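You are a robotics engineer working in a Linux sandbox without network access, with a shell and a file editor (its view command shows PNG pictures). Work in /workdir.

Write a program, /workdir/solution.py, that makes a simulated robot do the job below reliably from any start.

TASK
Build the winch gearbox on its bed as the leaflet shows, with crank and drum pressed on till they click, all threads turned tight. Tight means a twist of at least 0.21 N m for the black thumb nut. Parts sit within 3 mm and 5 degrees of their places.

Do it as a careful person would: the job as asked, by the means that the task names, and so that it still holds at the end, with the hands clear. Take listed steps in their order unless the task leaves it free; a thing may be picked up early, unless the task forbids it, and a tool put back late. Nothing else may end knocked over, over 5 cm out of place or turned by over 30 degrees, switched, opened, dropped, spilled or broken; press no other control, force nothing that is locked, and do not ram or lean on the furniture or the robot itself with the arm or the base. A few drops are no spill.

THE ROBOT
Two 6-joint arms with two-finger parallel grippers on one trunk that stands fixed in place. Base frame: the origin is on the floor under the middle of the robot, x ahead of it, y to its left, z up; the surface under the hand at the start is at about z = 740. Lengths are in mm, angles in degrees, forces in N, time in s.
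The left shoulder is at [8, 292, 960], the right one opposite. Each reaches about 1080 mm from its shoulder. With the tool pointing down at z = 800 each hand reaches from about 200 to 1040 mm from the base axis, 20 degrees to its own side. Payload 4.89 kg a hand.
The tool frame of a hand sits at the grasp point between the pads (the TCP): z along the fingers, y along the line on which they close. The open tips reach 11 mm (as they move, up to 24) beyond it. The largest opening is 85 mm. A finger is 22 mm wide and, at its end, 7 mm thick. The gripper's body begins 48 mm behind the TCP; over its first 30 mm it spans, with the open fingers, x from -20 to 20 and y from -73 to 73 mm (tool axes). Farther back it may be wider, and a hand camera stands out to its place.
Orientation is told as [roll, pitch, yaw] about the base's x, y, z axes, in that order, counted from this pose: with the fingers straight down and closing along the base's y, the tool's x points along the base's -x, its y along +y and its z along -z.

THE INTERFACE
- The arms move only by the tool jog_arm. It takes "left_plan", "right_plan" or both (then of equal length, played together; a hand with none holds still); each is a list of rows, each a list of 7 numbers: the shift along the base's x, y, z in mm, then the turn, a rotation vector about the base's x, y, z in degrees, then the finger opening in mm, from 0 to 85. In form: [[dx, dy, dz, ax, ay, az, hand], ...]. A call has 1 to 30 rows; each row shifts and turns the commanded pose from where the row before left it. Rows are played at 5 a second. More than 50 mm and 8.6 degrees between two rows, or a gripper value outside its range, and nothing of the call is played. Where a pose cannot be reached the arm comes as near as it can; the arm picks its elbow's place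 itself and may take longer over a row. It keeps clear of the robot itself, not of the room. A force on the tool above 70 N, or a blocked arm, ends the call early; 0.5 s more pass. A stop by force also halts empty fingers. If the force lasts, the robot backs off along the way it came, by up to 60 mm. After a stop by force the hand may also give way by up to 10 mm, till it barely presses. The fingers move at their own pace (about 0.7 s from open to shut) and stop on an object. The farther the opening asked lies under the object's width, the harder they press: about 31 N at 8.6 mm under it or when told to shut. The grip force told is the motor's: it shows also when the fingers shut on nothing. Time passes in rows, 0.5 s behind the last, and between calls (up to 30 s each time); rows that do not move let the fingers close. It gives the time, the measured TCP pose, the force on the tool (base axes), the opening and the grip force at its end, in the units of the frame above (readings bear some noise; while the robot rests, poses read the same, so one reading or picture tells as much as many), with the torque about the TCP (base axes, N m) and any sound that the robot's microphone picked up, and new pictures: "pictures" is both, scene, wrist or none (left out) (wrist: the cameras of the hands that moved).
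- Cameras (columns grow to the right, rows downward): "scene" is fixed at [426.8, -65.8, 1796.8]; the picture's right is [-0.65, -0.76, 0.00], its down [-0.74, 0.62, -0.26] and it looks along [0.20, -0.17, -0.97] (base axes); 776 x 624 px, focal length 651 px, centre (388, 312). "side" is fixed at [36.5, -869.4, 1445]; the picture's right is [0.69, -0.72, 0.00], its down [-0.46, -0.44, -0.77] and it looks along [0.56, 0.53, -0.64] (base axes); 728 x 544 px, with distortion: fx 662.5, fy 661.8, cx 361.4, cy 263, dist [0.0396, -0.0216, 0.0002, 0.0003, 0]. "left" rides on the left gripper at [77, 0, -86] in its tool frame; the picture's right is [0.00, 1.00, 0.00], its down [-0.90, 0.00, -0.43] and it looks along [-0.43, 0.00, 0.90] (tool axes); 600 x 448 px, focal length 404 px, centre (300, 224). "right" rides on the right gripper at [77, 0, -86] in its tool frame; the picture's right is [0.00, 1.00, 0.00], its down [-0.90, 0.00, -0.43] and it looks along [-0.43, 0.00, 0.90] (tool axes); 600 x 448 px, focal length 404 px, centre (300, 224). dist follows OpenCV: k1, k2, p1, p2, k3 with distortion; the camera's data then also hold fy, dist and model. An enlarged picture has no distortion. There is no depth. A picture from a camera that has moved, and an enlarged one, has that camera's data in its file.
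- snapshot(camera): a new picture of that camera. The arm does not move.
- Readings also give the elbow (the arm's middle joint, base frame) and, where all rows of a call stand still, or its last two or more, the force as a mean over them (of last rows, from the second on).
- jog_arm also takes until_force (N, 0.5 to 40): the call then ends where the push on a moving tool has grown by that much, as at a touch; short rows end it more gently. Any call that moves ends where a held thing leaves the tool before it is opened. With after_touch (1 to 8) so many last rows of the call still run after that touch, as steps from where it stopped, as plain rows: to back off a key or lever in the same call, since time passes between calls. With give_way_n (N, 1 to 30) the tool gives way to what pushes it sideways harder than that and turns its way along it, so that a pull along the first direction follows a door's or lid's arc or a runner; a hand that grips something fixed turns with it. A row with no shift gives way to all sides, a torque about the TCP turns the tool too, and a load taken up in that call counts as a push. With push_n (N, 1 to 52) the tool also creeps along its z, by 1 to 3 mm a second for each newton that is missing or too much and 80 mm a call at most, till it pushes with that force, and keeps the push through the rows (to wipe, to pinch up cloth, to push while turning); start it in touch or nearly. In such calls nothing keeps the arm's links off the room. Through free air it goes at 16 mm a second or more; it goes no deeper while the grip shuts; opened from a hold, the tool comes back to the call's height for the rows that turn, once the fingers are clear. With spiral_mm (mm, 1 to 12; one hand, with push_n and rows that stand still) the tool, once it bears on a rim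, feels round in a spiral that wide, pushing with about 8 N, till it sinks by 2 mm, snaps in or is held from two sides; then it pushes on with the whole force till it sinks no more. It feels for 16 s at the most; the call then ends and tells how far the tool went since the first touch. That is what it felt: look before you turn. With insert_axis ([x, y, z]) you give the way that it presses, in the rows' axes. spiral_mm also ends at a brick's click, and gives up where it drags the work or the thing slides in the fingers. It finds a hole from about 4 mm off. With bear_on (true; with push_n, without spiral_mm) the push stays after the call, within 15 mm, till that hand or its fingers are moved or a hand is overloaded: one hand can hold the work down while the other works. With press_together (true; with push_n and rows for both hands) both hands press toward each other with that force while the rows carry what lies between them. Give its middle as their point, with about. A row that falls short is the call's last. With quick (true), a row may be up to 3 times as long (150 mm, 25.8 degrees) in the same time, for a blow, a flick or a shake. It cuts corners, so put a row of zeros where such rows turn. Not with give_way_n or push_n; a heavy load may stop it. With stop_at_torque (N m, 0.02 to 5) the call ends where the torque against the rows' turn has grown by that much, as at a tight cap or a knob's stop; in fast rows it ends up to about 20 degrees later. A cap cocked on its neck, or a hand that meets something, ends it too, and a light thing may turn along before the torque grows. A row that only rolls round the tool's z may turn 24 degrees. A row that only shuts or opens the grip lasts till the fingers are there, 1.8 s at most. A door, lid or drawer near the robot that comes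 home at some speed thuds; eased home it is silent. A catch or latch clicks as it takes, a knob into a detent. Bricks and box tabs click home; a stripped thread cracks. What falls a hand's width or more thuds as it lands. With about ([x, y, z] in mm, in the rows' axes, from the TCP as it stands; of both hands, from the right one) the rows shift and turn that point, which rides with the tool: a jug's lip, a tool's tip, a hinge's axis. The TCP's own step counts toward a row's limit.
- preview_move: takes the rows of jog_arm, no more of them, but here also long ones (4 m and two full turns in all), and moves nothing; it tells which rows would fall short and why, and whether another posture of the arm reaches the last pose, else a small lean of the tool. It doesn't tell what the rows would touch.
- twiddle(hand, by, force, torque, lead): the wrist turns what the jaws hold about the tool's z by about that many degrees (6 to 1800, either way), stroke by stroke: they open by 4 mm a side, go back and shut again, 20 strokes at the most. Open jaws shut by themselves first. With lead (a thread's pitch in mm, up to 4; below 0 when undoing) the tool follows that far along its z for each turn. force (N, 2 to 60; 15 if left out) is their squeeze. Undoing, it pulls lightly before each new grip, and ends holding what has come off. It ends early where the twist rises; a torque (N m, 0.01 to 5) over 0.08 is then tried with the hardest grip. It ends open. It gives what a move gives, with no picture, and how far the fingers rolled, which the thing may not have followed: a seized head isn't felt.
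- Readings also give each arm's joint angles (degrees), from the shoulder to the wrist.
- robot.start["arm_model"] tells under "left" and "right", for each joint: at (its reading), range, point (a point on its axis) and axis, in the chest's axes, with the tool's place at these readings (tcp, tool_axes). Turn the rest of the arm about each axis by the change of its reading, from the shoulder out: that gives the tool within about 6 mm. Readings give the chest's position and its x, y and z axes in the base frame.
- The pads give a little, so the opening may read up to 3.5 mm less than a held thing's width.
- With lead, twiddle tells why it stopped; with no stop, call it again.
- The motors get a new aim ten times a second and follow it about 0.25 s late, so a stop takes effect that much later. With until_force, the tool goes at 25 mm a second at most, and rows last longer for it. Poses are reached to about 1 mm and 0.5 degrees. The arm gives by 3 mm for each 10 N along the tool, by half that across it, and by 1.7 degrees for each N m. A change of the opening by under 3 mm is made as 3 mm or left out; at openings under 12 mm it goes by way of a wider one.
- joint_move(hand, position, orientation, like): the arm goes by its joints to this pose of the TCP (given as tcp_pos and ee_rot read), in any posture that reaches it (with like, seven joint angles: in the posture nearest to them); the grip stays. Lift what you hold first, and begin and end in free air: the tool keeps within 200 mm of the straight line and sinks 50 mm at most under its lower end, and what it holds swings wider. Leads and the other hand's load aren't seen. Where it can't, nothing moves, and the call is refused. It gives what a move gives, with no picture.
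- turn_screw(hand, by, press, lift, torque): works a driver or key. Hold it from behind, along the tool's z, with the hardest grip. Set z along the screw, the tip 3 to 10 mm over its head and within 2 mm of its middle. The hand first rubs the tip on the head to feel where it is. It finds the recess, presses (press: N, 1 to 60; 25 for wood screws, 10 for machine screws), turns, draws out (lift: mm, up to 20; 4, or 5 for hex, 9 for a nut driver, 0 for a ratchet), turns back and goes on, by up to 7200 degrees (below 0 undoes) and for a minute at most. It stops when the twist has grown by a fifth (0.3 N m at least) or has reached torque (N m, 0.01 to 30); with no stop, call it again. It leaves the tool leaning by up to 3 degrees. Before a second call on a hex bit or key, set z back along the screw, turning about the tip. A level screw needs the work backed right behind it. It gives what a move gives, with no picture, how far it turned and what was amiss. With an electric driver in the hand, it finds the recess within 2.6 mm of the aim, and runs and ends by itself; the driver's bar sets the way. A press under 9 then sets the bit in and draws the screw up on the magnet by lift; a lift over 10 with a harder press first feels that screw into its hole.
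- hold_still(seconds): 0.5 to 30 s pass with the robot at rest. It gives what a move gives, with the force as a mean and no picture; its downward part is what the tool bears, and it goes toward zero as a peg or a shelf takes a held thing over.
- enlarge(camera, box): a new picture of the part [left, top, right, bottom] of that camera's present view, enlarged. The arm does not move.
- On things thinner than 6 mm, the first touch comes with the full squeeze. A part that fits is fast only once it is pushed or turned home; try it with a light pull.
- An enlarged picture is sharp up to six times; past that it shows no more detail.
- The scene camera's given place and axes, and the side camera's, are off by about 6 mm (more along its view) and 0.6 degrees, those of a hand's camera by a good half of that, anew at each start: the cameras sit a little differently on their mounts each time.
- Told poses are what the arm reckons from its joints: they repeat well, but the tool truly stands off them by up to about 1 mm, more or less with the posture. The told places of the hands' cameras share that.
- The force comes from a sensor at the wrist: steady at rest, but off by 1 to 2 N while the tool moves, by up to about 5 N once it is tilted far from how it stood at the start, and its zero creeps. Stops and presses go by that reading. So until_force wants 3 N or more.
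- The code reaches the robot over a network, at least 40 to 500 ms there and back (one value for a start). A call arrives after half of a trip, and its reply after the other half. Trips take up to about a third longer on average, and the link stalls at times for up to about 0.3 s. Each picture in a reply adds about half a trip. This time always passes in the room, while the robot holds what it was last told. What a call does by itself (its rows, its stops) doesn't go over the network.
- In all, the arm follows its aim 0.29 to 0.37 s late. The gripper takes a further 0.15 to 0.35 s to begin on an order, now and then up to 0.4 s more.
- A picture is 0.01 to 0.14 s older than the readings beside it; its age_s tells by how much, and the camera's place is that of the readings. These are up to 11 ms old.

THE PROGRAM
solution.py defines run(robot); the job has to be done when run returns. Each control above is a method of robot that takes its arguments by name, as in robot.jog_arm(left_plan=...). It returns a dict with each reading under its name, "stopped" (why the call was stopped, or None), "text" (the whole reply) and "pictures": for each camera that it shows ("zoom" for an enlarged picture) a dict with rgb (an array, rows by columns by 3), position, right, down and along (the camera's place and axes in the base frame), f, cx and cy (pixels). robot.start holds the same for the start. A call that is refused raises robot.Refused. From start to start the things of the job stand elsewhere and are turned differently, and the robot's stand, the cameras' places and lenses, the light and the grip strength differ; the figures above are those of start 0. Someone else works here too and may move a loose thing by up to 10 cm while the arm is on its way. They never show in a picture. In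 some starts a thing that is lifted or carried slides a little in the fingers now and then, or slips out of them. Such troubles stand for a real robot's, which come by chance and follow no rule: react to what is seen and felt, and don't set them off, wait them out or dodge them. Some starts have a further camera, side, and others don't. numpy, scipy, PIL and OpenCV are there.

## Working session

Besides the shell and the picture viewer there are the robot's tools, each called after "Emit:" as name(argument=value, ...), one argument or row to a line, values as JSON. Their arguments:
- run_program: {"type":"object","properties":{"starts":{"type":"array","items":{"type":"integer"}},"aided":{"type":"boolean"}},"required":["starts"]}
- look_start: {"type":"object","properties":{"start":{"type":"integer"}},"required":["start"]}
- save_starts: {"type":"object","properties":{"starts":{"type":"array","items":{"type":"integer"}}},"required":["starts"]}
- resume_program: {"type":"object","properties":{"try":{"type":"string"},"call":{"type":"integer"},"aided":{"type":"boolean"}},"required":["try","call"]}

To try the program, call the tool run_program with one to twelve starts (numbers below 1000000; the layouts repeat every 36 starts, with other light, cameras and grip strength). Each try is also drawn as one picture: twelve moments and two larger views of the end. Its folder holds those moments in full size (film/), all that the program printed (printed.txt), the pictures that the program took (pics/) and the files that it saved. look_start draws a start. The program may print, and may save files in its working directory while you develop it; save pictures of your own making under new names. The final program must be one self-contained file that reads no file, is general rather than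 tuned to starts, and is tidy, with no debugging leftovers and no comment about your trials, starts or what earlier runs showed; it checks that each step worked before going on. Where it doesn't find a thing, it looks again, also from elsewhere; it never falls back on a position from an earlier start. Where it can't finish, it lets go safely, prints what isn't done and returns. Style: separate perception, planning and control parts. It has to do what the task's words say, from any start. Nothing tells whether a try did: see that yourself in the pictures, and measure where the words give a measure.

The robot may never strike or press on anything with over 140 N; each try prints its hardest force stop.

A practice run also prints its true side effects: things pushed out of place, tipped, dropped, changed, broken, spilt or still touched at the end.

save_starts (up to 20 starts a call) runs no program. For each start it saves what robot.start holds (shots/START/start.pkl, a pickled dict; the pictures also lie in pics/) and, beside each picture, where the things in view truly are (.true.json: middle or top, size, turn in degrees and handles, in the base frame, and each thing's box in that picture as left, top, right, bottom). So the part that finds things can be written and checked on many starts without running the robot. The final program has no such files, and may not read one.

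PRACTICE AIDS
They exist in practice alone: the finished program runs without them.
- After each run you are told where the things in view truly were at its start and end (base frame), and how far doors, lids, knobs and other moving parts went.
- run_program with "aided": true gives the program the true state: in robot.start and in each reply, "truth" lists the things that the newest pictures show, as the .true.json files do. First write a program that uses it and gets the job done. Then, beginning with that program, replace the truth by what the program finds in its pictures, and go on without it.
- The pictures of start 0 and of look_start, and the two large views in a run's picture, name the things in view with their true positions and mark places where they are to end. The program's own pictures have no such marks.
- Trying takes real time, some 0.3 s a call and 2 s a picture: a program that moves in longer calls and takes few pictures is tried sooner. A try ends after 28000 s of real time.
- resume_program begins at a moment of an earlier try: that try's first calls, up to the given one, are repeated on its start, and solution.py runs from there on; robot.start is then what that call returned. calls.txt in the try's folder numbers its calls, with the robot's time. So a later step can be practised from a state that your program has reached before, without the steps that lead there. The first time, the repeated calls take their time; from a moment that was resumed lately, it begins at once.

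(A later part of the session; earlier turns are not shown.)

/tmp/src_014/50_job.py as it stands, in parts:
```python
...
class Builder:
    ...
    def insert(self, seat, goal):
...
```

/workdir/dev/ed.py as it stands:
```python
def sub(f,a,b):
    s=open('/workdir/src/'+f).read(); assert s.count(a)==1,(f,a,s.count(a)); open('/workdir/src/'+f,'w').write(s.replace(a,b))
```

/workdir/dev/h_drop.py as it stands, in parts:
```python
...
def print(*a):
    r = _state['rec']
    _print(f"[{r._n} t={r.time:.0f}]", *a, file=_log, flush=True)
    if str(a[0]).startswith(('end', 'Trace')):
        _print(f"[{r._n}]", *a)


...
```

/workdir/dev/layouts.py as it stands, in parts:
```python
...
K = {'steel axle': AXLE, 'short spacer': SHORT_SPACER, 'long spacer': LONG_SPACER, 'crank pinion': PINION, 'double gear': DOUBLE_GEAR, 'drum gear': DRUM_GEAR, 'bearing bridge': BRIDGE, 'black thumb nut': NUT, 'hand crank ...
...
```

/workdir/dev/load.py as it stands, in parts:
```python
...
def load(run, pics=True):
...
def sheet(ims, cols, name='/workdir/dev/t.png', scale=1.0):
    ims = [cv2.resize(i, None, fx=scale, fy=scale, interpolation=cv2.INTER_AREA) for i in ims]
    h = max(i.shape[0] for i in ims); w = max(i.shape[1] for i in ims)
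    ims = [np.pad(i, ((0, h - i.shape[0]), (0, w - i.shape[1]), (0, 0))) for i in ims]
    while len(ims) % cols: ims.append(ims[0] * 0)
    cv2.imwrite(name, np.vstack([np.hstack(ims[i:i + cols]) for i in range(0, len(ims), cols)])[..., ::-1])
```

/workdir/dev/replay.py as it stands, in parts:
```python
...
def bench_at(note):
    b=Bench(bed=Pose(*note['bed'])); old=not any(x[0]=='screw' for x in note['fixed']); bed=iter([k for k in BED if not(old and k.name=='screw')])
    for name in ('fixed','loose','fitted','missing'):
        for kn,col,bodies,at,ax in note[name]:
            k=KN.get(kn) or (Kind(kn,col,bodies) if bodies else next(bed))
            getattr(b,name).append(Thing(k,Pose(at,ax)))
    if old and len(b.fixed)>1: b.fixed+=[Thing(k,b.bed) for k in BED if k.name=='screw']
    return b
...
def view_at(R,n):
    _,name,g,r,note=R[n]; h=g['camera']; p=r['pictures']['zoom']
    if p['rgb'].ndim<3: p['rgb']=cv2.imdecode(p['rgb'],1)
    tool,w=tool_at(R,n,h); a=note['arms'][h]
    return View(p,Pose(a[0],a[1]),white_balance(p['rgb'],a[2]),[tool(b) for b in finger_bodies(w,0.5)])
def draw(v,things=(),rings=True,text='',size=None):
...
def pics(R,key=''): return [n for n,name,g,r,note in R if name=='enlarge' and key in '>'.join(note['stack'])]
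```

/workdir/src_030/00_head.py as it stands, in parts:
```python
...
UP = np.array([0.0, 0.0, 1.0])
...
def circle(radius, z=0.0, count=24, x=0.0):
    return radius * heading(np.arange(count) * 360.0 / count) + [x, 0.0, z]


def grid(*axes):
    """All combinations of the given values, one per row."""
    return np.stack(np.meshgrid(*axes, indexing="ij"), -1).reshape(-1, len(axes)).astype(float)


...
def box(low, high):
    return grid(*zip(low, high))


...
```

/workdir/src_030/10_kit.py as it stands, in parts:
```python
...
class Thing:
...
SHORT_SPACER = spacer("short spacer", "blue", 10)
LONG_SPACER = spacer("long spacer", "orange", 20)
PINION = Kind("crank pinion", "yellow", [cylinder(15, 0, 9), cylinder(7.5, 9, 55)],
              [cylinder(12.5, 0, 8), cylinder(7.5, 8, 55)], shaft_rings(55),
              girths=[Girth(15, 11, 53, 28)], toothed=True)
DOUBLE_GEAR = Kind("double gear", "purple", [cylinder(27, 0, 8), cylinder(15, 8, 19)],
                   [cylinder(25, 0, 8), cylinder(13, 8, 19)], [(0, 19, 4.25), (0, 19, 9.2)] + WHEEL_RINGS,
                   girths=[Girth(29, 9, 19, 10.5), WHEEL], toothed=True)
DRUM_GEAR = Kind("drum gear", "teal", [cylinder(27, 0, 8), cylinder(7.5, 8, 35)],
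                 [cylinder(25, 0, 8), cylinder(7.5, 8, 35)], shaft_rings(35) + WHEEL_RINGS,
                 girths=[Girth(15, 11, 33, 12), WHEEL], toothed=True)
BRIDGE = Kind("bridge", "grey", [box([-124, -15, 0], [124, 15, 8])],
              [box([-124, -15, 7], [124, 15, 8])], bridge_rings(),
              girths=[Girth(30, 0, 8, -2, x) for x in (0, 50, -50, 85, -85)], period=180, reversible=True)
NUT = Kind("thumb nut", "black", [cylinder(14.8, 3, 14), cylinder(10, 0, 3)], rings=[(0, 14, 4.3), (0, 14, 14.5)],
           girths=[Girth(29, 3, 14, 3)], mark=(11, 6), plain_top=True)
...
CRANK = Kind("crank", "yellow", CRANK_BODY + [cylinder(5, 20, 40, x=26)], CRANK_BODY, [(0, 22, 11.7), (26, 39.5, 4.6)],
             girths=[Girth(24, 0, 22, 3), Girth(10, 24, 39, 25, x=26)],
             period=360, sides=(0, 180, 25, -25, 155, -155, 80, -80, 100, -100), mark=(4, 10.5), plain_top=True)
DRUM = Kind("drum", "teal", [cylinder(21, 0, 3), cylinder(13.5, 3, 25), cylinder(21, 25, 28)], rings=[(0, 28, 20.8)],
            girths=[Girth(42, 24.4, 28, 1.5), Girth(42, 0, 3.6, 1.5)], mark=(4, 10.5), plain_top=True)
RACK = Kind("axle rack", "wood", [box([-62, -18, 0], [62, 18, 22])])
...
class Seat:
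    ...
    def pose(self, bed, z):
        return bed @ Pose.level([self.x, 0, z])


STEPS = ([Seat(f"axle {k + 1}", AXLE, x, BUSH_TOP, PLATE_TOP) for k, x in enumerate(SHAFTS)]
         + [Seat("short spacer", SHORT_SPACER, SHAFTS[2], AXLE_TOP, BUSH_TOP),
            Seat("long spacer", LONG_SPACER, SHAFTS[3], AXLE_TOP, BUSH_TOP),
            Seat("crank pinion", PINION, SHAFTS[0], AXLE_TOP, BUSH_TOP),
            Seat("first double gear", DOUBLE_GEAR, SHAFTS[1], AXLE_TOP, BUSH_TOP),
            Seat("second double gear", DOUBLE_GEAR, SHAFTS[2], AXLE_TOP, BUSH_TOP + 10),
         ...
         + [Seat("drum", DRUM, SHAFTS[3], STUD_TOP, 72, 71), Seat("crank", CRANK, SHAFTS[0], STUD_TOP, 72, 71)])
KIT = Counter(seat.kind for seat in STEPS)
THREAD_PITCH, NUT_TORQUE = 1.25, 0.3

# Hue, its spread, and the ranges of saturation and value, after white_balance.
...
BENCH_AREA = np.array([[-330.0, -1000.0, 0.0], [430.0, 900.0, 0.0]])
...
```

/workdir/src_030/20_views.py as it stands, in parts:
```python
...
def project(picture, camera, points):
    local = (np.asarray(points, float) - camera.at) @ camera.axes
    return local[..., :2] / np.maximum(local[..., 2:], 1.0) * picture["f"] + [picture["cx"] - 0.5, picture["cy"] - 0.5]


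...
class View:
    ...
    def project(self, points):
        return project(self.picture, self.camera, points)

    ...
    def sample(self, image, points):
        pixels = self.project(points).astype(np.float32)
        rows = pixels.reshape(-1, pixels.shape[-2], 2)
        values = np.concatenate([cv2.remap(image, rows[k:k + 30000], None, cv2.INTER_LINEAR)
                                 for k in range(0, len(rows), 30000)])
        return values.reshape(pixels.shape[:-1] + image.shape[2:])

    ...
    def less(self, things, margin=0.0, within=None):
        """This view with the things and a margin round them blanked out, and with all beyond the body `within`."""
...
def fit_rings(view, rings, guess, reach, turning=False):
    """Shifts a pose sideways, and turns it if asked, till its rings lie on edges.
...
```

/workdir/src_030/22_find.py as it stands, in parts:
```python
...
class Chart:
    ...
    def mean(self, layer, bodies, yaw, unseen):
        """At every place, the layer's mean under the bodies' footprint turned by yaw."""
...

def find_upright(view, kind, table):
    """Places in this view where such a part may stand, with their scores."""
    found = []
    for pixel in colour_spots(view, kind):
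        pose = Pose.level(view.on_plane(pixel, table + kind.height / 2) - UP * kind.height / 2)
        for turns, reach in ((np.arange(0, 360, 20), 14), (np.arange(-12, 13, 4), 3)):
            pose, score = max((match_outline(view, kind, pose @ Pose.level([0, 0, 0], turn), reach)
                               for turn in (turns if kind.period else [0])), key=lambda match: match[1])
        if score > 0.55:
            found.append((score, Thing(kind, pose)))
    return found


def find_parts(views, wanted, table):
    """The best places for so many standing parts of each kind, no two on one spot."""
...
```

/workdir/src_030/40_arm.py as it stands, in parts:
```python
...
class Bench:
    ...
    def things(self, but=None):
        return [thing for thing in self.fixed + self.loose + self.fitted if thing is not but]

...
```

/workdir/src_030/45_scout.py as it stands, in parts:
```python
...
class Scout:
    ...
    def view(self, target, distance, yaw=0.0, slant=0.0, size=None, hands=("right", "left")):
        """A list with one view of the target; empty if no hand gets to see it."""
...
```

View /workdir/dev/t.png

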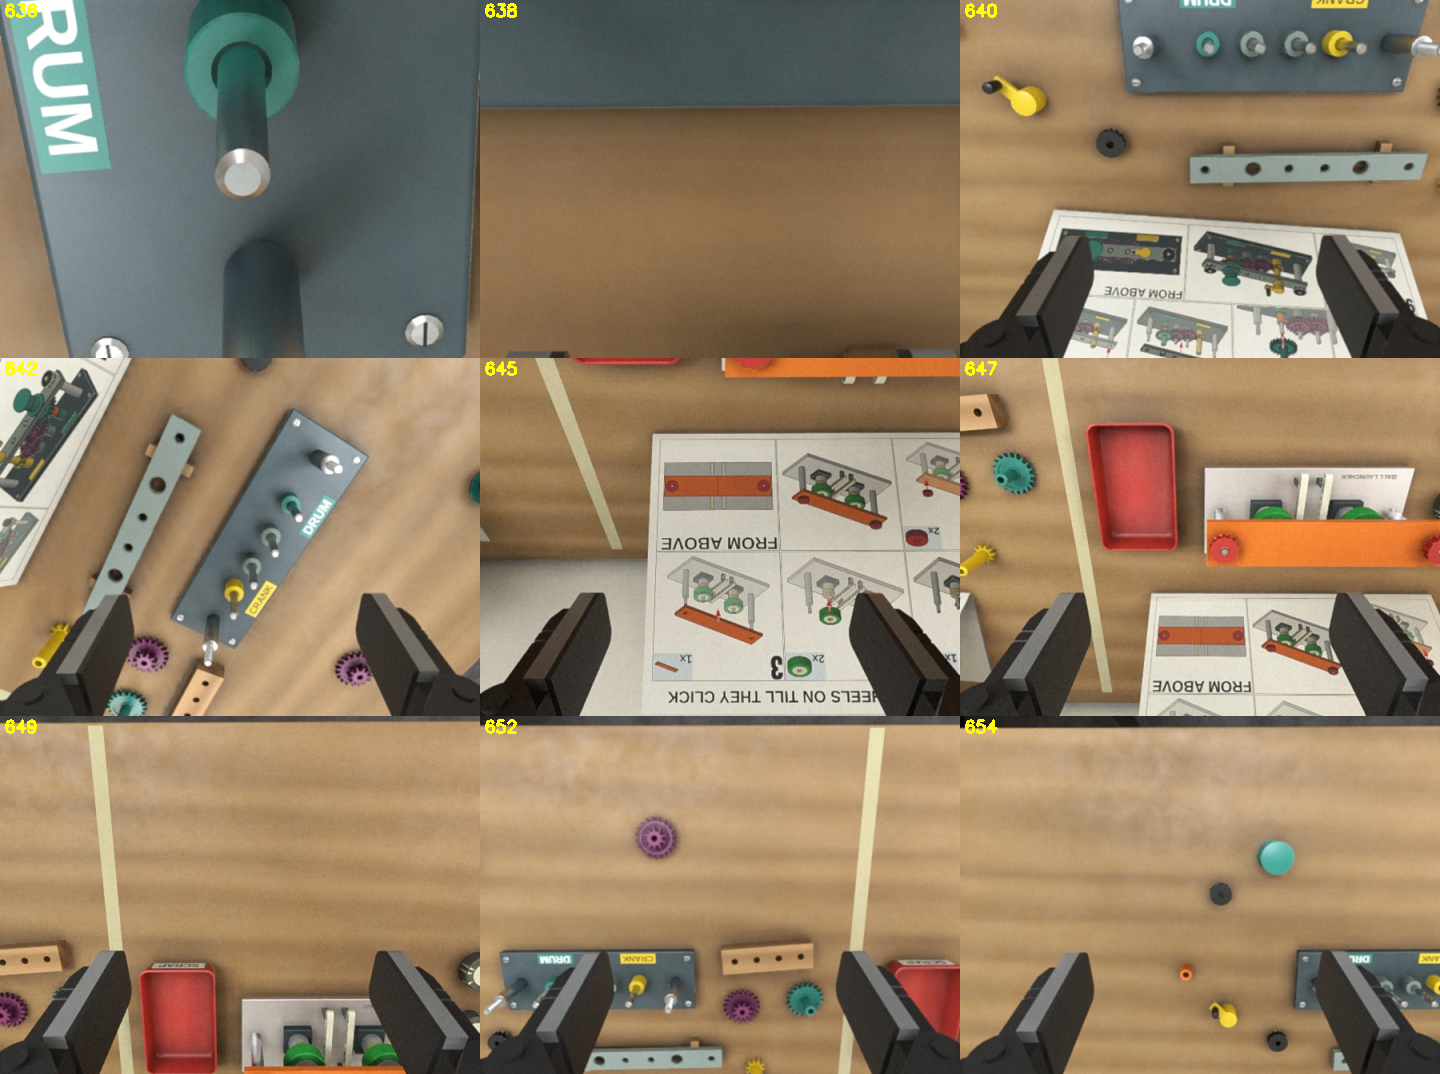

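```bash
cd /workdir/dev; python3 - <<'EOF'
from replay import *
R=load('030_start11',False)
for n in (525,526,527,530): print(n,[(t['centre'],t['tilt']) for t in R[n][3]['truth'] if 'axle' in t['name'] and 'block' not in t['name']])
R=load('030_start13',False)
ns=[n for n in pics(R,'survey') if n<45][:9]
note=R[75][4]
for n in ns: R[n][4]['arms']={h:(note['arms'][h][0],note['arms'][h][1],*R[n][4]['arms'][h][2:]) for h in('left','right')}
b=bench_at(note); b.loose=[t for t in b.loose if t.kind is BRIDGE]; b.fixed=[t for t in b.fixed if t.kind is not RACK]; b.fitted=[]
ims=[]
for n in ns:
    v=view_at(R,n).less(b.things(),2.0,b.bed.at+box(*BENCH_AREA))
    out=[]
    for k in (DRUM,DRUM_GEAR,PINION,CRANK):
        for s,t in find_upright(v,k,b.table):
            print(n,k.name,round(s,3),t.pose.at[:2].round(0))
            if k is DRUM:
                p=v.project(t.middle).astype(int); im=draw(v,[(t,(255,0,0))],rings=False)
                c=np.pad(im,((60,60),(60,60),(0,0)))[p[1]:p[1]+120,p[0]:p[0]+120]; c=cv2.resize(c,None,fx=3,fy=3); cv2.putText(c,f'{n} {s:.2f}',(4,16),0,.6,(255,255,0),2); ims.append(c)
sheet(ims,4)
EOF
```

```text
525 [([792.0, -69.0, 775.0], 0), ([832.0, -331.0, 782.0], 0), ([832.0, -293.0, 782.0], 0), ([873.0, -316.0, 756.0], 90)]
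526 [([792.0, -69.0, 775.0], 0), ([832.0, -331.0, 782.0], 0), ([832.0, -293.0, 782.0], 0), ([932.0, -398.0, 744.0], 90)]
527 [([792.0, -69.0, 775.0], 0), ([832.0, -331.0, 782.0], 0), ([832.0, -293.0, 782.0], 0), ([932.0, -398.0, 744.0], 90)]
530 [([792.0, -69.0, 775.0], 0), ([832.0, -331.0, 782.0], 0), ([832.0, -293.0, 782.0], 0), ([932.0, -398.0, 744.0], 90)]
11 crank pinion 0.675 [297.   5.]
11 crank 0.679 [297.   9.]
14 drum 0.852 [ 368. -141.]
14 drum gear 0.806 [ 367. -144.]
14 crank pinion 0.809 [302.   6.]
14 crank 0.609 [301.   4.]
14 crank 0.719 [ 360. -249.]
16 drum 0.823 [ 581. -469.]
16 drum gear 0.816 [ 591. -468.]
16 crank 0.829 [ 362. -247.]
18 drum 0.841 [ 584. -468.]
18 drum gear 0.681 [ 582. -468.]
```

View /workdir/dev/t.png

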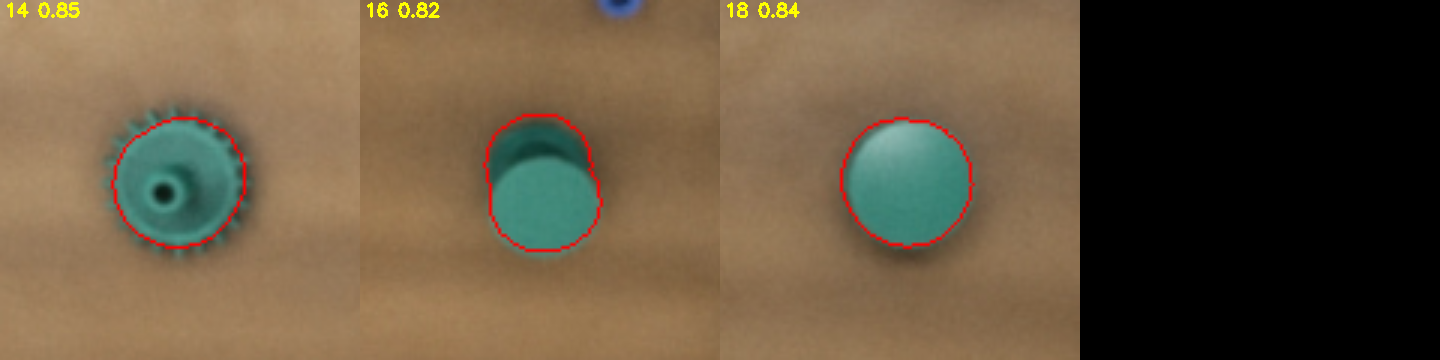

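```bash
cd /workdir/dev; ls ../runs | cut -c1-3 | uniq -c | tr '\n' ' '; cat layouts.py | head -30; cat > t_twins.py <<'EOF'
from replay import *
import os
out=[]
runs=sorted(os.path.basename(p) for k in ('015','016','017','018','019','020','028','030') for p in glob.glob(f'/workdir/runs/{k}*'))
for run in runs[int(sys.argv[1])::2]:
    try:
        f=open(f'/workdir/runs/{run}/rec.pkl','rb'); R=[]
        while len(R)<60: R.append(pickle.load(f))
    except Exception as e: print(run,e); continue
    if any(x[0]!=i for i,x in enumerate(R)): continue
    ns=[n for n in pics(R,'survey') if n<45][:9]
    note=R[-1][4]
    if not ns or 'arms' not in note: continue
    for n in ns: R[n][4]['arms']={h:(note['arms'][h][0],note['arms'][h][1],*R[n][4]['arms'][h][2:]) for h in('left','right')}
    b=bench_at(note); known=[t for t in b.fixed if t.kind is not RACK]+[t for t in b.loose if t.kind is BRIDGE]
    tr={K[t['name']].name:np.array(t['centre']) for n in range(50) for t in R[n][3].get('truth') or [] if t['name'] in K}
    if not tr: continue
    for n in ns:
        v=view_at(R,n).less(known,2.0,b.bed.at+box(*BENCH_AREA))
        for k in (DRUM,DRUM_GEAR,PINION,CRANK):
            for s,t in find_upright(v,k,b.table):
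                true=min((np.linalg.norm((c-t.pose.at)[:2]),nm) for nm,c in tr.items())
                top=t.pose(UP*k.height)
                g=grid(np.arange(-24,24.1),np.arange(-24,24.1),[0]).reshape(49,49,3)+top
                p2,sup=fit_rings(v,k.rings,t.pose,3.0,k.period>0)
                out.append(dict(run=run,n=n,kind=k.name,true=true[1] if true[0]<30 else None,err=true[0],score=s,patch=v.sample(v.rgb,g),clear=v.sample(v.clear,g),sup=sup))
pickle.dump(out,open(f'twins{sys.argv[1]}.pkl','wb')); print(len(out))
EOF
(time python3 t_twins.py 0 & python3 t_twins.py 1; wait) 2>&1 | tail
```

```text
      1 003       1 004       1 005       1 006       1 007       1 008       6 009       1 010       1 011      12 012       3 013      12 014       8 015      10 016      12 017      12 018      12 019      12 020       1 021       1 022       1 023       1 024       1 025       1 026       1 027      12 028       1 029      12 030 import sys; sys.path.insert(0,'/workdir/dev')
from load import *
c=core(); globals().update({k:v for k,v in c.__dict__.items() if not k.startswith('__')})
import json,time
K = {'steel axle': AXLE, 'short spacer': SHORT_SPACER, 'long spacer': LONG_SPACER, 'crank pinion': PINION, 'double gear': DOUBLE_GEAR, 'drum gear': DRUM_GEAR, 'bearing bridge': BRIDGE, 'black thumb nut': NUT, 'hand crank': CRANK, 'string drum': DRUM}
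def truth_of(s):
    T=[]
    for f in glob.glob(f'/workdir/shots/{s}/pics/*.true.json'):
        for t in json.load(open(f))['things']:
            if not any(u['name']==t['name'] and u['centre']==t['centre'] for u in T): T.append(t)
    return T
def layout(s):
    start=pickle.load(open(f'/workdir/shots/{s}/start.pkl','rb'))
    p=start['pictures']['scene']
    v=View(p,Pose(np.zeros(3)),white_balance(p['rgb'],np.ones(3)),[])
    bed=find_bed([v],740)
    return bed, v
if __name__=='__main__':
    out={}
    for s in range(36):
        bed,v=layout(s)
        if bed is None: print(s,None); continue
        L=find_leaflets([v],bed)
        print(s,bed.at,round(bed.yaw),[(l.pose.at-bed.at,round(l.pose.yaw)) for l in L])
        out[s]=(bed.at,bed.yaw,[(l.pose.at,l.pose.yaw) for l in L])
    pickle.dump(out,open('/workdir/dev/beds.pkl','wb'))
643
684

real	1m3.663s
user	1m2.389s
sys	0m0.676s
```

```bash
cd /workdir/dev; cat > t_twins2.py <<'EOF'
import pickle, numpy as np, cv2, collections
D=pickle.load(open('twins0.pkl','rb'))+pickle.load(open('twins1.pkl','rb'))
print(len({d['run'] for d in D}))
yy,xx=np.mgrid[-24:25,-24:25]; rr=np.hypot(xx,yy)
for d in D:
    g=d['patch'].max(-1)
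    for nm,(r0,r1) in dict(a=(5,7),b=(7,10),c=(4,6)).items():
        d[nm]=g[rr<=r0].min()/np.percentile(g[rr<=r1],85)
    d['m']=g[rr<=3.1].mean()/g[(rr>5.5)&(rr<6.5)].mean()
    d['cl']=d['clear'][rr<=6].mean()
G=collections.defaultdict(list)
for d in D: G[d['kind'],d['true']].append(d)
for k,v in sorted(G.items(),key=str):
    print(k,len(v))
    for f in ('score','sup','a','b','c','m','err'):
        print('     ',f,np.percentile([d[f] for d in v if d['cl']>.9] or [0],[0,2,10,50,90,98,100]).round(2))
EOF
python3 t_twins2.py
```

```text
78
('crank pinion', 'crank pinion') 190
      score [0.68 0.7  0.75 0.8  0.84 0.86 0.89]
      sup [0.24 0.34 0.43 0.49 0.58 0.67 0.71]
      a [0.   0.01 0.2  0.32 0.42 0.46 0.47]
      b [0.   0.   0.14 0.33 0.43 0.47 0.48]
      c [0.   0.03 0.21 0.32 0.43 0.47 0.47]
      m [0.28 0.33 0.36 0.46 0.56 0.84 1.1 ]
      err [0.08 0.19 0.55 1.44 2.37 3.29 4.92]
('crank pinion', 'crank') 57
      score [0.55 0.55 0.56 0.59 0.67 0.71 0.74]
      sup [0.09 0.19 0.22 0.29 0.46 0.48 0.48]
      a [0.26 0.39 0.44 0.53 0.69 0.89 0.96]
      b [0.   0.19 0.27 0.46 0.57 0.84 0.9 ]
      c [0.41 0.42 0.46 0.56 0.89 0.96 0.96]
      m [0.76 0.86 0.95 1.14 1.24 1.27 1.38]
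      err [ 4.6   6.35  7.1   9.17 11.2  12.34 14.17]
('crank', 'crank pinion') 191
      score [0.55 0.56 0.6  0.68 0.73 0.76 0.83]
      sup [0.18 0.19 0.24 0.31 0.53 0.62 0.67]
      a [0.   0.06 0.62 0.87 0.93 0.95 0.96]
      b [0.   0.   0.24 0.81 0.89 0.92 0.93]
      c [0.   0.06 0.76 0.9  0.95 0.97 0.99]
      m [0.42 0.65 0.95 1.   1.04 1.19 1.27]
      err [0.12 0.47 0.99 2.38 4.49 5.56 8.43]
('crank', 'crank') 158
      score [0.6  0.62 0.73 0.8  0.88 0.91 0.92]
      sup [0.63 0.74 0.8  0.86 0.92 0.94 1.  ]
      a [0.6  0.93 0.94 0.96 0.97 0.98 0.99]
      b [0.   0.9  0.92 0.95 0.97 0.98 0.98]
      c [0.93 0.94 0.95 0.97 0.98 0.98 0.99]
      m [0.99 0.99 1.   1.   1.01 1.02 1.27]
      err [ 6.79  8.02  8.72 10.29 11.81 13.1  13.48]
('drum gear', 'drum gear') 223
      score [0.59 0.66 0.77 0.83 0.86 0.88 0.9 ]
      sup [0.29 0.31 0.38 0.46 0.57 0.67 0.71]
      a [0.   0.03 0.07 0.18 0.27 0.3  0.32]
      b [0.   0.03 0.07 0.18 0.28 0.3  0.33]
      c [0.01 0.04 0.07 0.18 0.27 0.3  0.44]
      m [0.12 0.16 0.2  0.33 0.63 0.82 1.1 ]
      err [0.17 0.27 0.64 1.77 3.79 4.66 6.13]
('drum gear', 'drum') 149
      score [0.58 0.67 0.7  0.79 0.83 0.86 0.87]
      sup [0.11 0.12 0.15 0.22 0.33 0.35 0.38]
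      a [0.   0.86 0.92 0.96 0.97 0.98 0.99]
      b [0.   0.81 0.88 0.94 0.96 0.97 0.97]
      c [0.87 0.9  0.93 0.96 0.98 0.98 0.99]
      m [0.98 0.99 0.99 1.   1.01 1.03 1.32]
      err [0.44 0.96 1.64 5.15 7.74 8.59 9.53]
('drum', 'drum gear') 209
      score [0.55 0.56 0.6  0.66 0.75 0.81 0.86]
      sup [0.17 0.29 0.39 0.58 0.78 0.92 1.  ]
      a [0.01 0.07 0.18 0.63 0.84 0.87 0.91]
      b [0.   0.03 0.15 0.54 0.73 0.77 0.81]
      c [0.01 0.09 0.28 0.66 0.87 0.9  0.93]
      m [0.24 0.73 0.83 0.97 1.33 1.4  1.45]
      err [ 0.21  2.55  4.15  7.81 11.51 12.77 13.04]
('drum', 'drum') 150
      score [0.66 0.82 0.84 0.86 0.9  0.92 0.96]
      sup [0.94 0.97 1.   1.   1.   1.03 1.04]
      a [0.   0.87 0.92 0.95 0.98 0.98 0.98]
      b [0.   0.12 0.89 0.94 0.97 0.98 0.98]
      c [0.88 0.9  0.93 0.96 0.98 0.98 0.99]
      m [0.98 0.99 0.99 1.   1.01 1.02 1.29]
      err [0.05 0.36 0.68 1.74 3.17 4.08 5.91]/workdir/dev/t_twins2.py:8: RuntimeWarning: invalid value encountered in scalar divide
  d[nm]=g[rr<=r0].min()/np.percentile(g[rr<=r1],85)
/workdir/dev/t_twins2.py:9: RuntimeWarning: invalid value encountered in scalar divide
  d['m']=g[rr<=3.1].mean()/g[(rr>5.5)&(rr<6.5)].mean()
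```

```bash
cd /workdir/dev; cat >> t_twins2.py <<'EOF'
print('-----')
for pen,thr,sq in ((0,.7,4),(.2,.7,4),(.2,.7,5),(.2,.75,6),(.2,.7,7)):
    M=collections.defaultdict(list); bad=collections.Counter()
    for run in sorted({d['run'] for d in D}):
        rows=[d for d in D if d['run']==run]
        for d in rows:
            p=d['patch'].max(-1)[24-sq:25+sq,24-sq:25+sq]
            ok=(p.min()<thr*p.max())!=(d['kind'] in('drum','crank'))
            d['s2']=d['score']-pen*(not ok); bad[d['kind']]+=(not ok and d['kind']==d['true'])
        for pair in (('drum','drum gear'),('crank','crank pinion')):
            t=[max([d['s2'] for d in rows if d['kind']==d['true']==k],default=0) for k in pair]
            f=max([d['s2'] for d in rows if d['kind'] in pair and d['true']!=d['kind']],default=0)
            M[pair[0]].append((round(max(t)-f,2),round(min(t)-f,2),run))
    print(pen,thr,sq,dict(bad))
    for k,v in M.items(): print('  ',k,sorted(v)[:4],'| both:',sorted(x[1] for x in v)[:5])
EOF
python3 t_twins2.py 2>/dev/null | sed -n '/-----/,$p'
```

```text
-----
0 0.7 4 {'crank pinion': 21, 'crank': 4, 'drum': 2, 'drum gear': 12}
   drum [(-0.02, -0.05, '016_start13'), (-0.01, -0.05, '030_start13'), (0.01, -0.02, '017_start9'), (0.02, -0.0, '019_start59')] | both: [-0.05, -0.05, -0.03, -0.02, -0.02]
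   crank [(0.05, 0.0, '015_start0'), (0.05, 0.01, '015_start26'), (0.06, -0.02, '019_start36'), (0.06, 0.03, '017_start22')] | both: [-0.02, -0.01, 0.0, 0.01, 0.01]
0.2 0.7 4 {'crank pinion': 21, 'crank': 4, 'drum': 2, 'drum gear': 12}
   drum [(0.05, -0.02, '017_start22'), (0.11, 0.07, '030_start6'), (0.14, 0.07, '018_start8'), (0.16, 0.08, '030_start8')] | both: [-0.02, 0.07, 0.07, 0.08, 0.15]
   crank [(0.05, 0.0, '015_start0'), (0.05, 0.01, '015_start26'), (0.06, -0.02, '019_start36'), (0.06, 0.03, '017_start22')] | both: [-0.02, -0.01, 0.0, -0.0, 0.01]
0.2 0.7 5 {'crank pinion': 20, 'crank': 6, 'drum': 3, 'drum gear': 11}
   drum [(0.05, -0.02, '017_start22'), (0.11, 0.07, '030_start6'), (0.14, 0.07, '018_start8'), (0.16, 0.08, '030_start8')] | both: [-0.02, 0.07, 0.07, 0.08, 0.15]
   crank [(0.05, 0.0, '015_start0'), (0.05, 0.01, '015_start26'), (0.06, -0.02, '019_start36'), (0.07, 0.04, '016_start6')] | both: [-0.02, -0.01, 0.0, 0.01, 0.01]
0.2 0.75 6 {'crank pinion': 18, 'crank': 6, 'drum': 4, 'drum gear': 9}
   drum [(0.04, -0.02, '017_start22'), (0.11, 0.07, '030_start6'), (0.12, 0.09, '016_start6'), (0.14, 0.07, '018_start8')] | both: [-0.02, 0.07, 0.07, 0.08, 0.09]
   crank [(0.08, 0.06, '019_start47'), (0.09, 0.05, '016_start4'), (0.09, 0.09, '018_start8'), (0.09, 0.09, '030_start8')] | both: [0.05, 0.05, 0.05, 0.06, 0.06]
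0.2 0.7 7 {'crank pinion': 15, 'crank': 7, 'drum': 6, 'drum gear': 9}
   drum [(0.04, -0.02, '017_start22'), (0.1, 0.07, '018_start8'), (0.1, 0.08, '030_start8'), (0.11, 0.07, '030_start6')] | both: [-0.02, 0.07, 0.07, 0.08, 0.09]
   crank [(0.08, 0.06, '019_start47'), (0.09, 0.05, '016_start4'), (0.09, 0.09, '018_start8'), (0.09, 0.09, '030_start8')] | both: [0.04, 0.05, 0.05, 0.06, 0.06]
```

```bash
cd /workdir/dev; cat > t_twins3.py <<'EOF'
import pickle, numpy as np, cv2, collections
from load import sheet
D=pickle.load(open('twins0.pkl','rb'))+pickle.load(open('twins1.pkl','rb'))
yy,xx=np.mgrid[-24:25,-24:25]; rr=np.hypot(xx,yy)
def ev(fn,label):
    M=collections.defaultdict(list)
    for run in sorted({d['run'] for d in D}):
        rows=[d for d in D if d['run']==run]
        for d in rows: d['s2']=fn(d)
        for pair in (('drum','drum gear'),('crank','crank pinion')):
            t=[max([d['s2'] for d in rows if d['kind']==d['true']==k],default=0) for k in pair]
            f=max([d['s2'] for d in rows if d['kind'] in pair and d['true']!=d['kind']],default=0)
            M[pair[0]].append((round(float(max(t)-f),2),round(float(min(t)-f),2),run))
    print(label)
    for k,v in M.items(): print('  ',k,sorted(v)[:4],'| both:',sorted(x[1] for x in v)[:5])
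def bore(d,r=7,thr=.7):
    p=d['patch'].max(-1)[rr<=r]
    return (p.min()<thr*p.max())!=(d['kind'] in('drum','crank'))
ev(lambda d:d['score']-.2*(not bore(d)),'bore7')
ev(lambda d:d['score']-.2*(not bore(d,9)),'bore9')
ev(lambda d:d['score']+.3*d['sup'],'sup')
ev(lambda d:d['score']+.3*d['sup']-.3*(not bore(d,9)),'sup+bore9')
ev(lambda d:d['score']-.3*(not bore(d,{'drum':16,'crank':9}.get(d['kind'],5))),'bore by size')
ims=[]
for d in D:
    if d['run']=='017_start22' and 'drum' in d['kind']:
        im=cv2.resize(np.uint8(np.clip(d['patch']*255,0,255)),None,fx=5,fy=5); cv2.putText(im,f"{d['kind']} {d['score']:.2f} {d['sup']:.2f}",(4,16),0,.55,(255,255,0),2); ims.append(im)
sheet(ims,5)
EOF
python3 t_twins3.py
```

```text
bore7
   drum [(0.04, -0.02, '017_start22'), (0.1, 0.07, '018_start8'), (0.1, 0.08, '030_start8'), (0.11, 0.07, '030_start6')] | both: [-0.02, 0.07, 0.07, 0.08, 0.09]
   crank [(0.05, 0.0, '015_start0'), (0.06, -0.02, '019_start36'), (0.07, 0.03, '030_start0'), (0.07, 0.04, '016_start6')] | both: [-0.02, -0.01, 0.0, 0.01, 0.03]
bore9
   drum [(0.04, -0.02, '017_start22'), (0.04, 0.01, '018_start35'), (0.1, 0.07, '018_start8'), (0.1, 0.08, '030_start8')] | both: [-0.02, 0.01, 0.07, 0.07, 0.08]
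   crank [(0.09, 0.09, '030_start8'), (0.1, 0.06, '030_start6'), (0.11, 0.07, '018_start32'), (0.12, 0.11, '028_start35')] | both: [0.06, 0.06, 0.07, 0.09, 0.09]
sup
   drum [(0.01, -0.18, '030_start13'), (0.02, -0.15, '016_start13'), (0.07, -0.09, '017_start9'), (0.08, -0.17, '019_start48')] | both: [-0.18, -0.17, -0.15, -0.09, -0.08]
   crank [(0.11, 0.03, '018_start42'), (0.14, 0.03, '030_start6'), (0.14, 0.09, '015_start26'), (0.15, 0.07, '017_start22')] | both: [-0.0, 0.02, 0.03, 0.03, 0.03]
sup+bore9
   drum [(0.28, 0.04, '017_start22'), (0.3, 0.11, '018_start35'), (0.31, 0.12, '030_start13'), (0.32, 0.15, '016_start13')] | both: [0.04, 0.11, 0.12, 0.13, 0.15]
   crank [(0.19, 0.08, '030_start6'), (0.19, 0.11, '018_start42'), (0.23, 0.08, '030_start8'), (0.23, 0.18, '019_start50')] | both: [0.08, 0.08, 0.09, 0.11, 0.14]
bore by size
   drum [(0.04, -0.02, '017_start22'), (0.08, 0.07, '030_start6'), (0.1, 0.07, '018_start8'), (0.1, 0.08, '030_start8')] | both: [-0.02, 0.07, 0.07, 0.08, 0.24]
   crank [(0.09, 0.09, '030_start8'), (0.1, 0.06, '030_start6'), (0.1, 0.07, '018_start32'), (0.12, 0.11, '028_start35')] | both: [0.06, 0.06, 0.07, 0.09, 0.09]
```

View /workdir/dev/t.png

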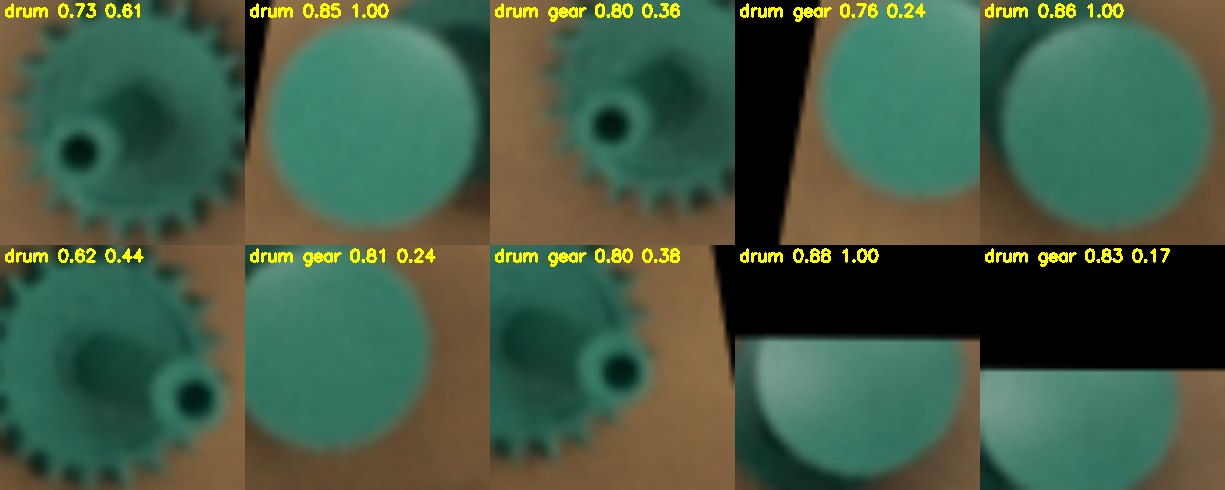

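```bash
cd /workdir/dev; python3 - <<'EOF'
exec(open('t_twins3.py').read().split("ev(lambda")[0])
def ok(d,r,thr=.7):
    return d['clear'][rr<=r].min()>.99 and bore(d,r,thr)
R=lambda d:9 if d['kind'] in('drum','crank') else 4
for thr in (.7,.6,.5):
    ev(lambda d:d['score']-.3*(not ok(d,9,thr)),f'9 {thr}')
    ev(lambda d:d['score']-.3*(not ok(d,R(d),thr)),f'9/4 {thr}')
def ok2(d):
    r=R(d); p=d['patch'].max(-1)[rr<=r]; q=p.min()/max(p.max(),1e-3)
    return d['clear'][rr<=r].min()>.99 and (q>.8 if r==9 else q<.55)
ev(lambda d:d['score']-.3*(not ok2(d)),'two thr')
print(collections.Counter((d['kind'],d['true'],bool(ok2(d))) for d in D))
EOF
```

```text
9 0.7
   drum [(0.28, 0.25, '016_start13'), (0.29, 0.25, '030_start13'), (0.31, 0.28, '017_start9'), (0.32, 0.3, '019_start59')] | both: [0.25, 0.25, 0.27, 0.28, 0.28]
   crank [(0.06, 0.02, '030_start6'), (0.09, 0.06, '018_start42'), (0.1, 0.07, '018_start32'), (0.11, 0.1, '030_start8')] | both: [0.02, 0.04, 0.06, 0.07, 0.09]
9/4 0.7
   drum [(0.28, 0.25, '016_start13'), (0.29, 0.25, '030_start13'), (0.31, 0.28, '017_start9'), (0.32, 0.3, '019_start59')] | both: [0.25, 0.25, 0.27, 0.28, 0.28]
   crank [(0.06, 0.02, '030_start6'), (0.09, 0.06, '018_start42'), (0.1, 0.07, '018_start32'), (0.11, 0.1, '030_start8')] | both: [0.02, 0.04, 0.06, 0.07, 0.1]
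9 0.6
   drum [(0.28, 0.25, '016_start13'), (0.29, 0.25, '030_start13'), (0.31, 0.28, '017_start9'), (0.32, 0.3, '019_start59')] | both: [0.25, 0.25, 0.27, 0.28, 0.28]
   crank [(0.06, 0.02, '030_start6'), (0.07, -0.0, '017_start30'), (0.07, 0.03, '018_start66'), (0.07, 0.04, '016_start6')] | both: [-0.26, 0.0, -0.0, 0.01, 0.02]
9/4 0.6
   drum [(0.28, 0.25, '016_start13'), (0.29, 0.25, '030_start13'), (0.31, 0.28, '017_start9'), (0.32, 0.3, '019_start59')] | both: [0.25, 0.25, 0.27, 0.28, 0.28]
   crank [(0.06, 0.02, '030_start6'), (0.07, -0.0, '017_start30'), (0.07, 0.04, '016_start6'), (0.08, 0.06, '019_start47')] | both: [-0.26, 0.0, -0.0, 0.01, 0.02]
9 0.5
   drum [(0.16, 0.16, '030_start11'), (0.17, 0.16, '015_start11'), (0.19, 0.15, '018_start32'), (0.19, 0.17, '028_start64')] | both: [0.15, 0.16, 0.16, 0.17, 0.17]
   crank [(0.06, 0.02, '030_start6'), (0.07, -0.0, '017_start30'), (0.07, 0.03, '018_start66'), (0.07, 0.03, '030_start0')] | both: [-0.26, -0.01, -0.0, 0.01, 0.02]
9/4 0.5
   drum [(0.16, 0.16, '030_start11'), (0.17, 0.16, '015_start11'), (0.19, 0.15, '018_start32'), (0.19, 0.17, '028_start64')] | both: [0.15, 0.16, 0.16, 0.17, 0.17]
   crank [(0.06, 0.02, '030_start6'), (0.07, -0.19, '015_start11'), (0.07, -0.0, '017_start30'), (0.07, 0.03, '030_start0')] | both: [-0.26, -0.19, -0.05, -0.02, -0.01]
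two thr
   drum [(0.28, 0.25, '016_start13'), (0.29, 0.25, '030_start13'), (0.31, 0.28, '017_start9'), (0.32, 0.3, '019_start59')] | both: [0.25, 0.25, 0.27, 0.28, 0.28]
   crank [(0.16, 0.12, '030_start6'), (0.16, 0.14, '028_start66'), (0.16, 0.15, '015_start18'), (0.17, 0.14, '018_start42')] | both: [0.04, 0.1, 0.12, 0.13, 0.14]
Counter({('drum', 'drum gear', False): 209, ('crank', 'crank pinion', False): 191, ('drum gear', 'drum gear', True): 189, ('drum gear', 'drum', False): 149, ('crank', 'crank', True): 148, ('crank pinion', 'crank pinion', True): 137, ('drum', 'drum', True): 136, ('crank pinion', 'crank pinion', False): 53, ('drum gear', 'drum gear', False): 34, ('crank pinion', 'crank', False): 32, ('crank pinion', 'crank', True): 25, ('drum', 'drum', False): 14, ('crank', 'crank', False): 10})
```

```bash
cd /workdir/dev; cat > /tmp/e5.py <<'EOF'
import sys; sys.path.insert(0,'/workdir/dev')
from ed import sub
sub('10_kit.py','''KIT = Counter(seat.kind for seat in STEPS)
''','''KIT = Counter(seat.kind for seat in STEPS)
TWINS = [kind for kind in KIT if sum(other.colour == kind.colour for other in KIT) > 1]
''')
sub('22_find.py','''def find_upright(view, kind, table):
''','''def top_agrees(view, thing):
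    """Whether its top is seen to be closed or bored, as it should be. That tells parts of one colour apart."""
    closed = thing.kind.plain_top
    points = thing.pose(np.vstack([circle(radius, thing.kind.height) for radius in range(10 if closed else 5)]))
    light = view.sample(view.rgb, points).max(1)
    evenness = light.min() / (light.max() + 0.001)
    return view.sample(view.clear, points).min() > 0.99 and (evenness > 0.8 if closed else evenness < 0.55)


def find_upright(view, kind, table):
''')
sub('22_find.py','''            found.append((score, Thing(kind, pose)))
''','''            thing = Thing(kind, pose)
            found.append((score - 0.3 * (kind in TWINS and not top_agrees(view, thing)), thing))
''')
EOF
python3 /tmp/e5.py; cat > t_survey.py <<'EOF'
from replay import *
import os
runs=sorted(os.path.basename(p) for k in sys.argv[2:] for p in glob.glob(f'/workdir/runs/{k}*'))
out=[]
for run in runs[int(sys.argv[1])::2]:
    try:
        f=open(f'/workdir/runs/{run}/rec.pkl','rb'); R=[]
        while len(R)<60: R.append(pickle.load(f))
    except Exception as e: print(run,e); continue
    if any(x[0]!=i for i,x in enumerate(R)): continue
    ns=[n for n in pics(R,'survey') if n<45][:9]
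    note=R[-1][4]
    if not ns or 'arms' not in note: continue
    for n in ns: R[n][4]['arms']={h:(note['arms'][h][0],note['arms'][h][1],*R[n][4]['arms'][h][2:]) for h in('left','right')}
    b=bench_at(note); known=[t for t in b.fixed if t.kind is not RACK]+[t for t in b.loose if t.kind is BRIDGE]
    tr={(K[t['name']],tuple(t['centre'])) for n in range(ns[-1]+1) for t in R[n][3].get('truth') or [] if t['name'] in K}
    if not tr: continue
    raw=[view_at(R,n) for n in ns]; row={'run':run}
    for kinds in ([SHORT_SPACER, LONG_SPACER, PINION, DOUBLE_GEAR, DRUM_GEAR, CRANK, DRUM], [NUT]):
        views=[v.less(known,2.0,b.bed.at+box(*BENCH_AREA)) for v in raw]
        for k in kinds:
            ms=[m for v in views for m in find_upright(v,k,b.table)]
            cs=[np.array(c) for kk,c in tr if kk is k]
            dist=lambda t,c:np.linalg.norm((t.pose(UP*0+[10*(k is CRANK),0,0])-c)[:2])
            best=[max([(s,dist(t,c)) for s,t in ms if dist(t,c)<15],default=(0,99)) for c in cs]
            false=max([(s,tuple((t.pose.at-b.bed.at)[:2].round())) for s,t in ms if all(dist(t,c)>24 for c in cs)],default=(0,None))
            row[k.name]=(min(best,default=(0,98)),false,len(cs))
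        known=known+find_parts(views,{k:KIT[k] for k in kinds},b.table)
    out.append(row)
pickle.dump(out,open(f'survey{sys.argv[1]}.pkl','wb'))
EOF
cat > t_survey2.py <<'EOF'
import pickle, numpy as np
D=pickle.load(open('survey0.pkl','rb'))+pickle.load(open('survey1.pkl','rb')); print(len(D))
for k in D[0]:
    if k=='run': continue
    print(k,'true low',[(round(d[k][0][0],2),d['run']) for d in sorted(D,key=lambda d:d[k][0][0])[:4]])
    print('    margin',[(round(d[k][0][0]-d[k][1][0],2),d['run'],d[k][1][1] and tuple(map(int,d[k][1][1]))) for d in sorted(D,key=lambda d:d[k][0][0]-d[k][1][0])[:3]])
    print('    err',np.sort([d[k][0][1] for d in D])[-4:].round(1))
EOF
(python3 t_survey.py 0 014 015 016 017 018 019 028 030 & python3 t_survey.py 1 014 015 016 017 018 019 028 030; wait) 2>&1 | tail -5; python3 t_survey2.py
```

```text
90
short spacer true low [(0.65, '016_start13'), (0.66, '030_start13'), (0.67, '019_start48'), (0.67, '018_start42')]
    margin [(0.65, '016_start13', None), (0.66, '030_start13', None), (0.67, '019_start48', None)]
    err [3.5 4.3 4.5 5. ]
long spacer true low [(0.59, '028_start60'), (0.65, '017_start24'), (0.68, '016_start2'), (0.69, '030_start2')]
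    margin [(0.59, '028_start60', None), (0.65, '017_start24', None), (0.68, '016_start2', None)]
    err [3.2 3.3 3.4 5.5]
crank pinion true low [(0.72, '028_start64'), (0.73, '017_start30'), (0.75, '030_start6'), (0.76, '014_start0')]
    margin [(0.1, '028_start64', (-141, -203)), (0.12, '030_start6', (-121, -356)), (0.13, '014_start18', (-153, -220))]
    err [2.7 3.1 3.2 3.3]
double gear true low [(0.64, '028_start60'), (0.76, '017_start24'), (0.78, '028_start65'), (0.78, '015_start11')]
    margin [(0.64, '028_start60', None), (0.76, '017_start24', None), (0.78, '028_start65', None)]
    err [3.6 3.6 3.9 5.8]
drum gear true low [(0.8, '017_start22'), (0.81, '030_start13'), (0.81, '016_start13'), (0.82, '018_start43')]
    margin [(0.27, '019_start36', (152, -238)), (0.28, '017_start22', (-97, -123)), (0.28, '018_start35', (-89, -152))]
    err [3.2 3.7 4.1 4.6]
crank true low [(0.44, '014_start15'), (0.45, '016_start15'), (0.7, '015_start14'), (0.71, '019_start56')]
    margin [(0.03, '014_start15', (128, 304)), (0.04, '016_start15', (128, 305)), (0.28, '019_start36', (189, 321))]
    err [3.6 3.7 3.7 4. ]
drum true low [(0.83, '016_start13'), (0.84, '015_start11'), (0.84, '014_start11'), (0.84, '030_start13')]
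    margin [(0.28, '016_start13', (-164, 108)), (0.29, '030_start13', (-164, 107)), (0.31, '017_start9', (-154, 153))]
    err [3.4 3.5 3.8 4.1]
thumb nut true low [(0.7, '018_start43'), (0.7, '017_start7'), (0.71, '030_start11'), (0.71, '018_start25')]
    margin [(0.11, '028_start70', (36, 785)), (0.13, '019_start70', (40, 784)), (0.14, '017_start29', (60, 869))]
    err [3.9 4.  4.  4.1]
```

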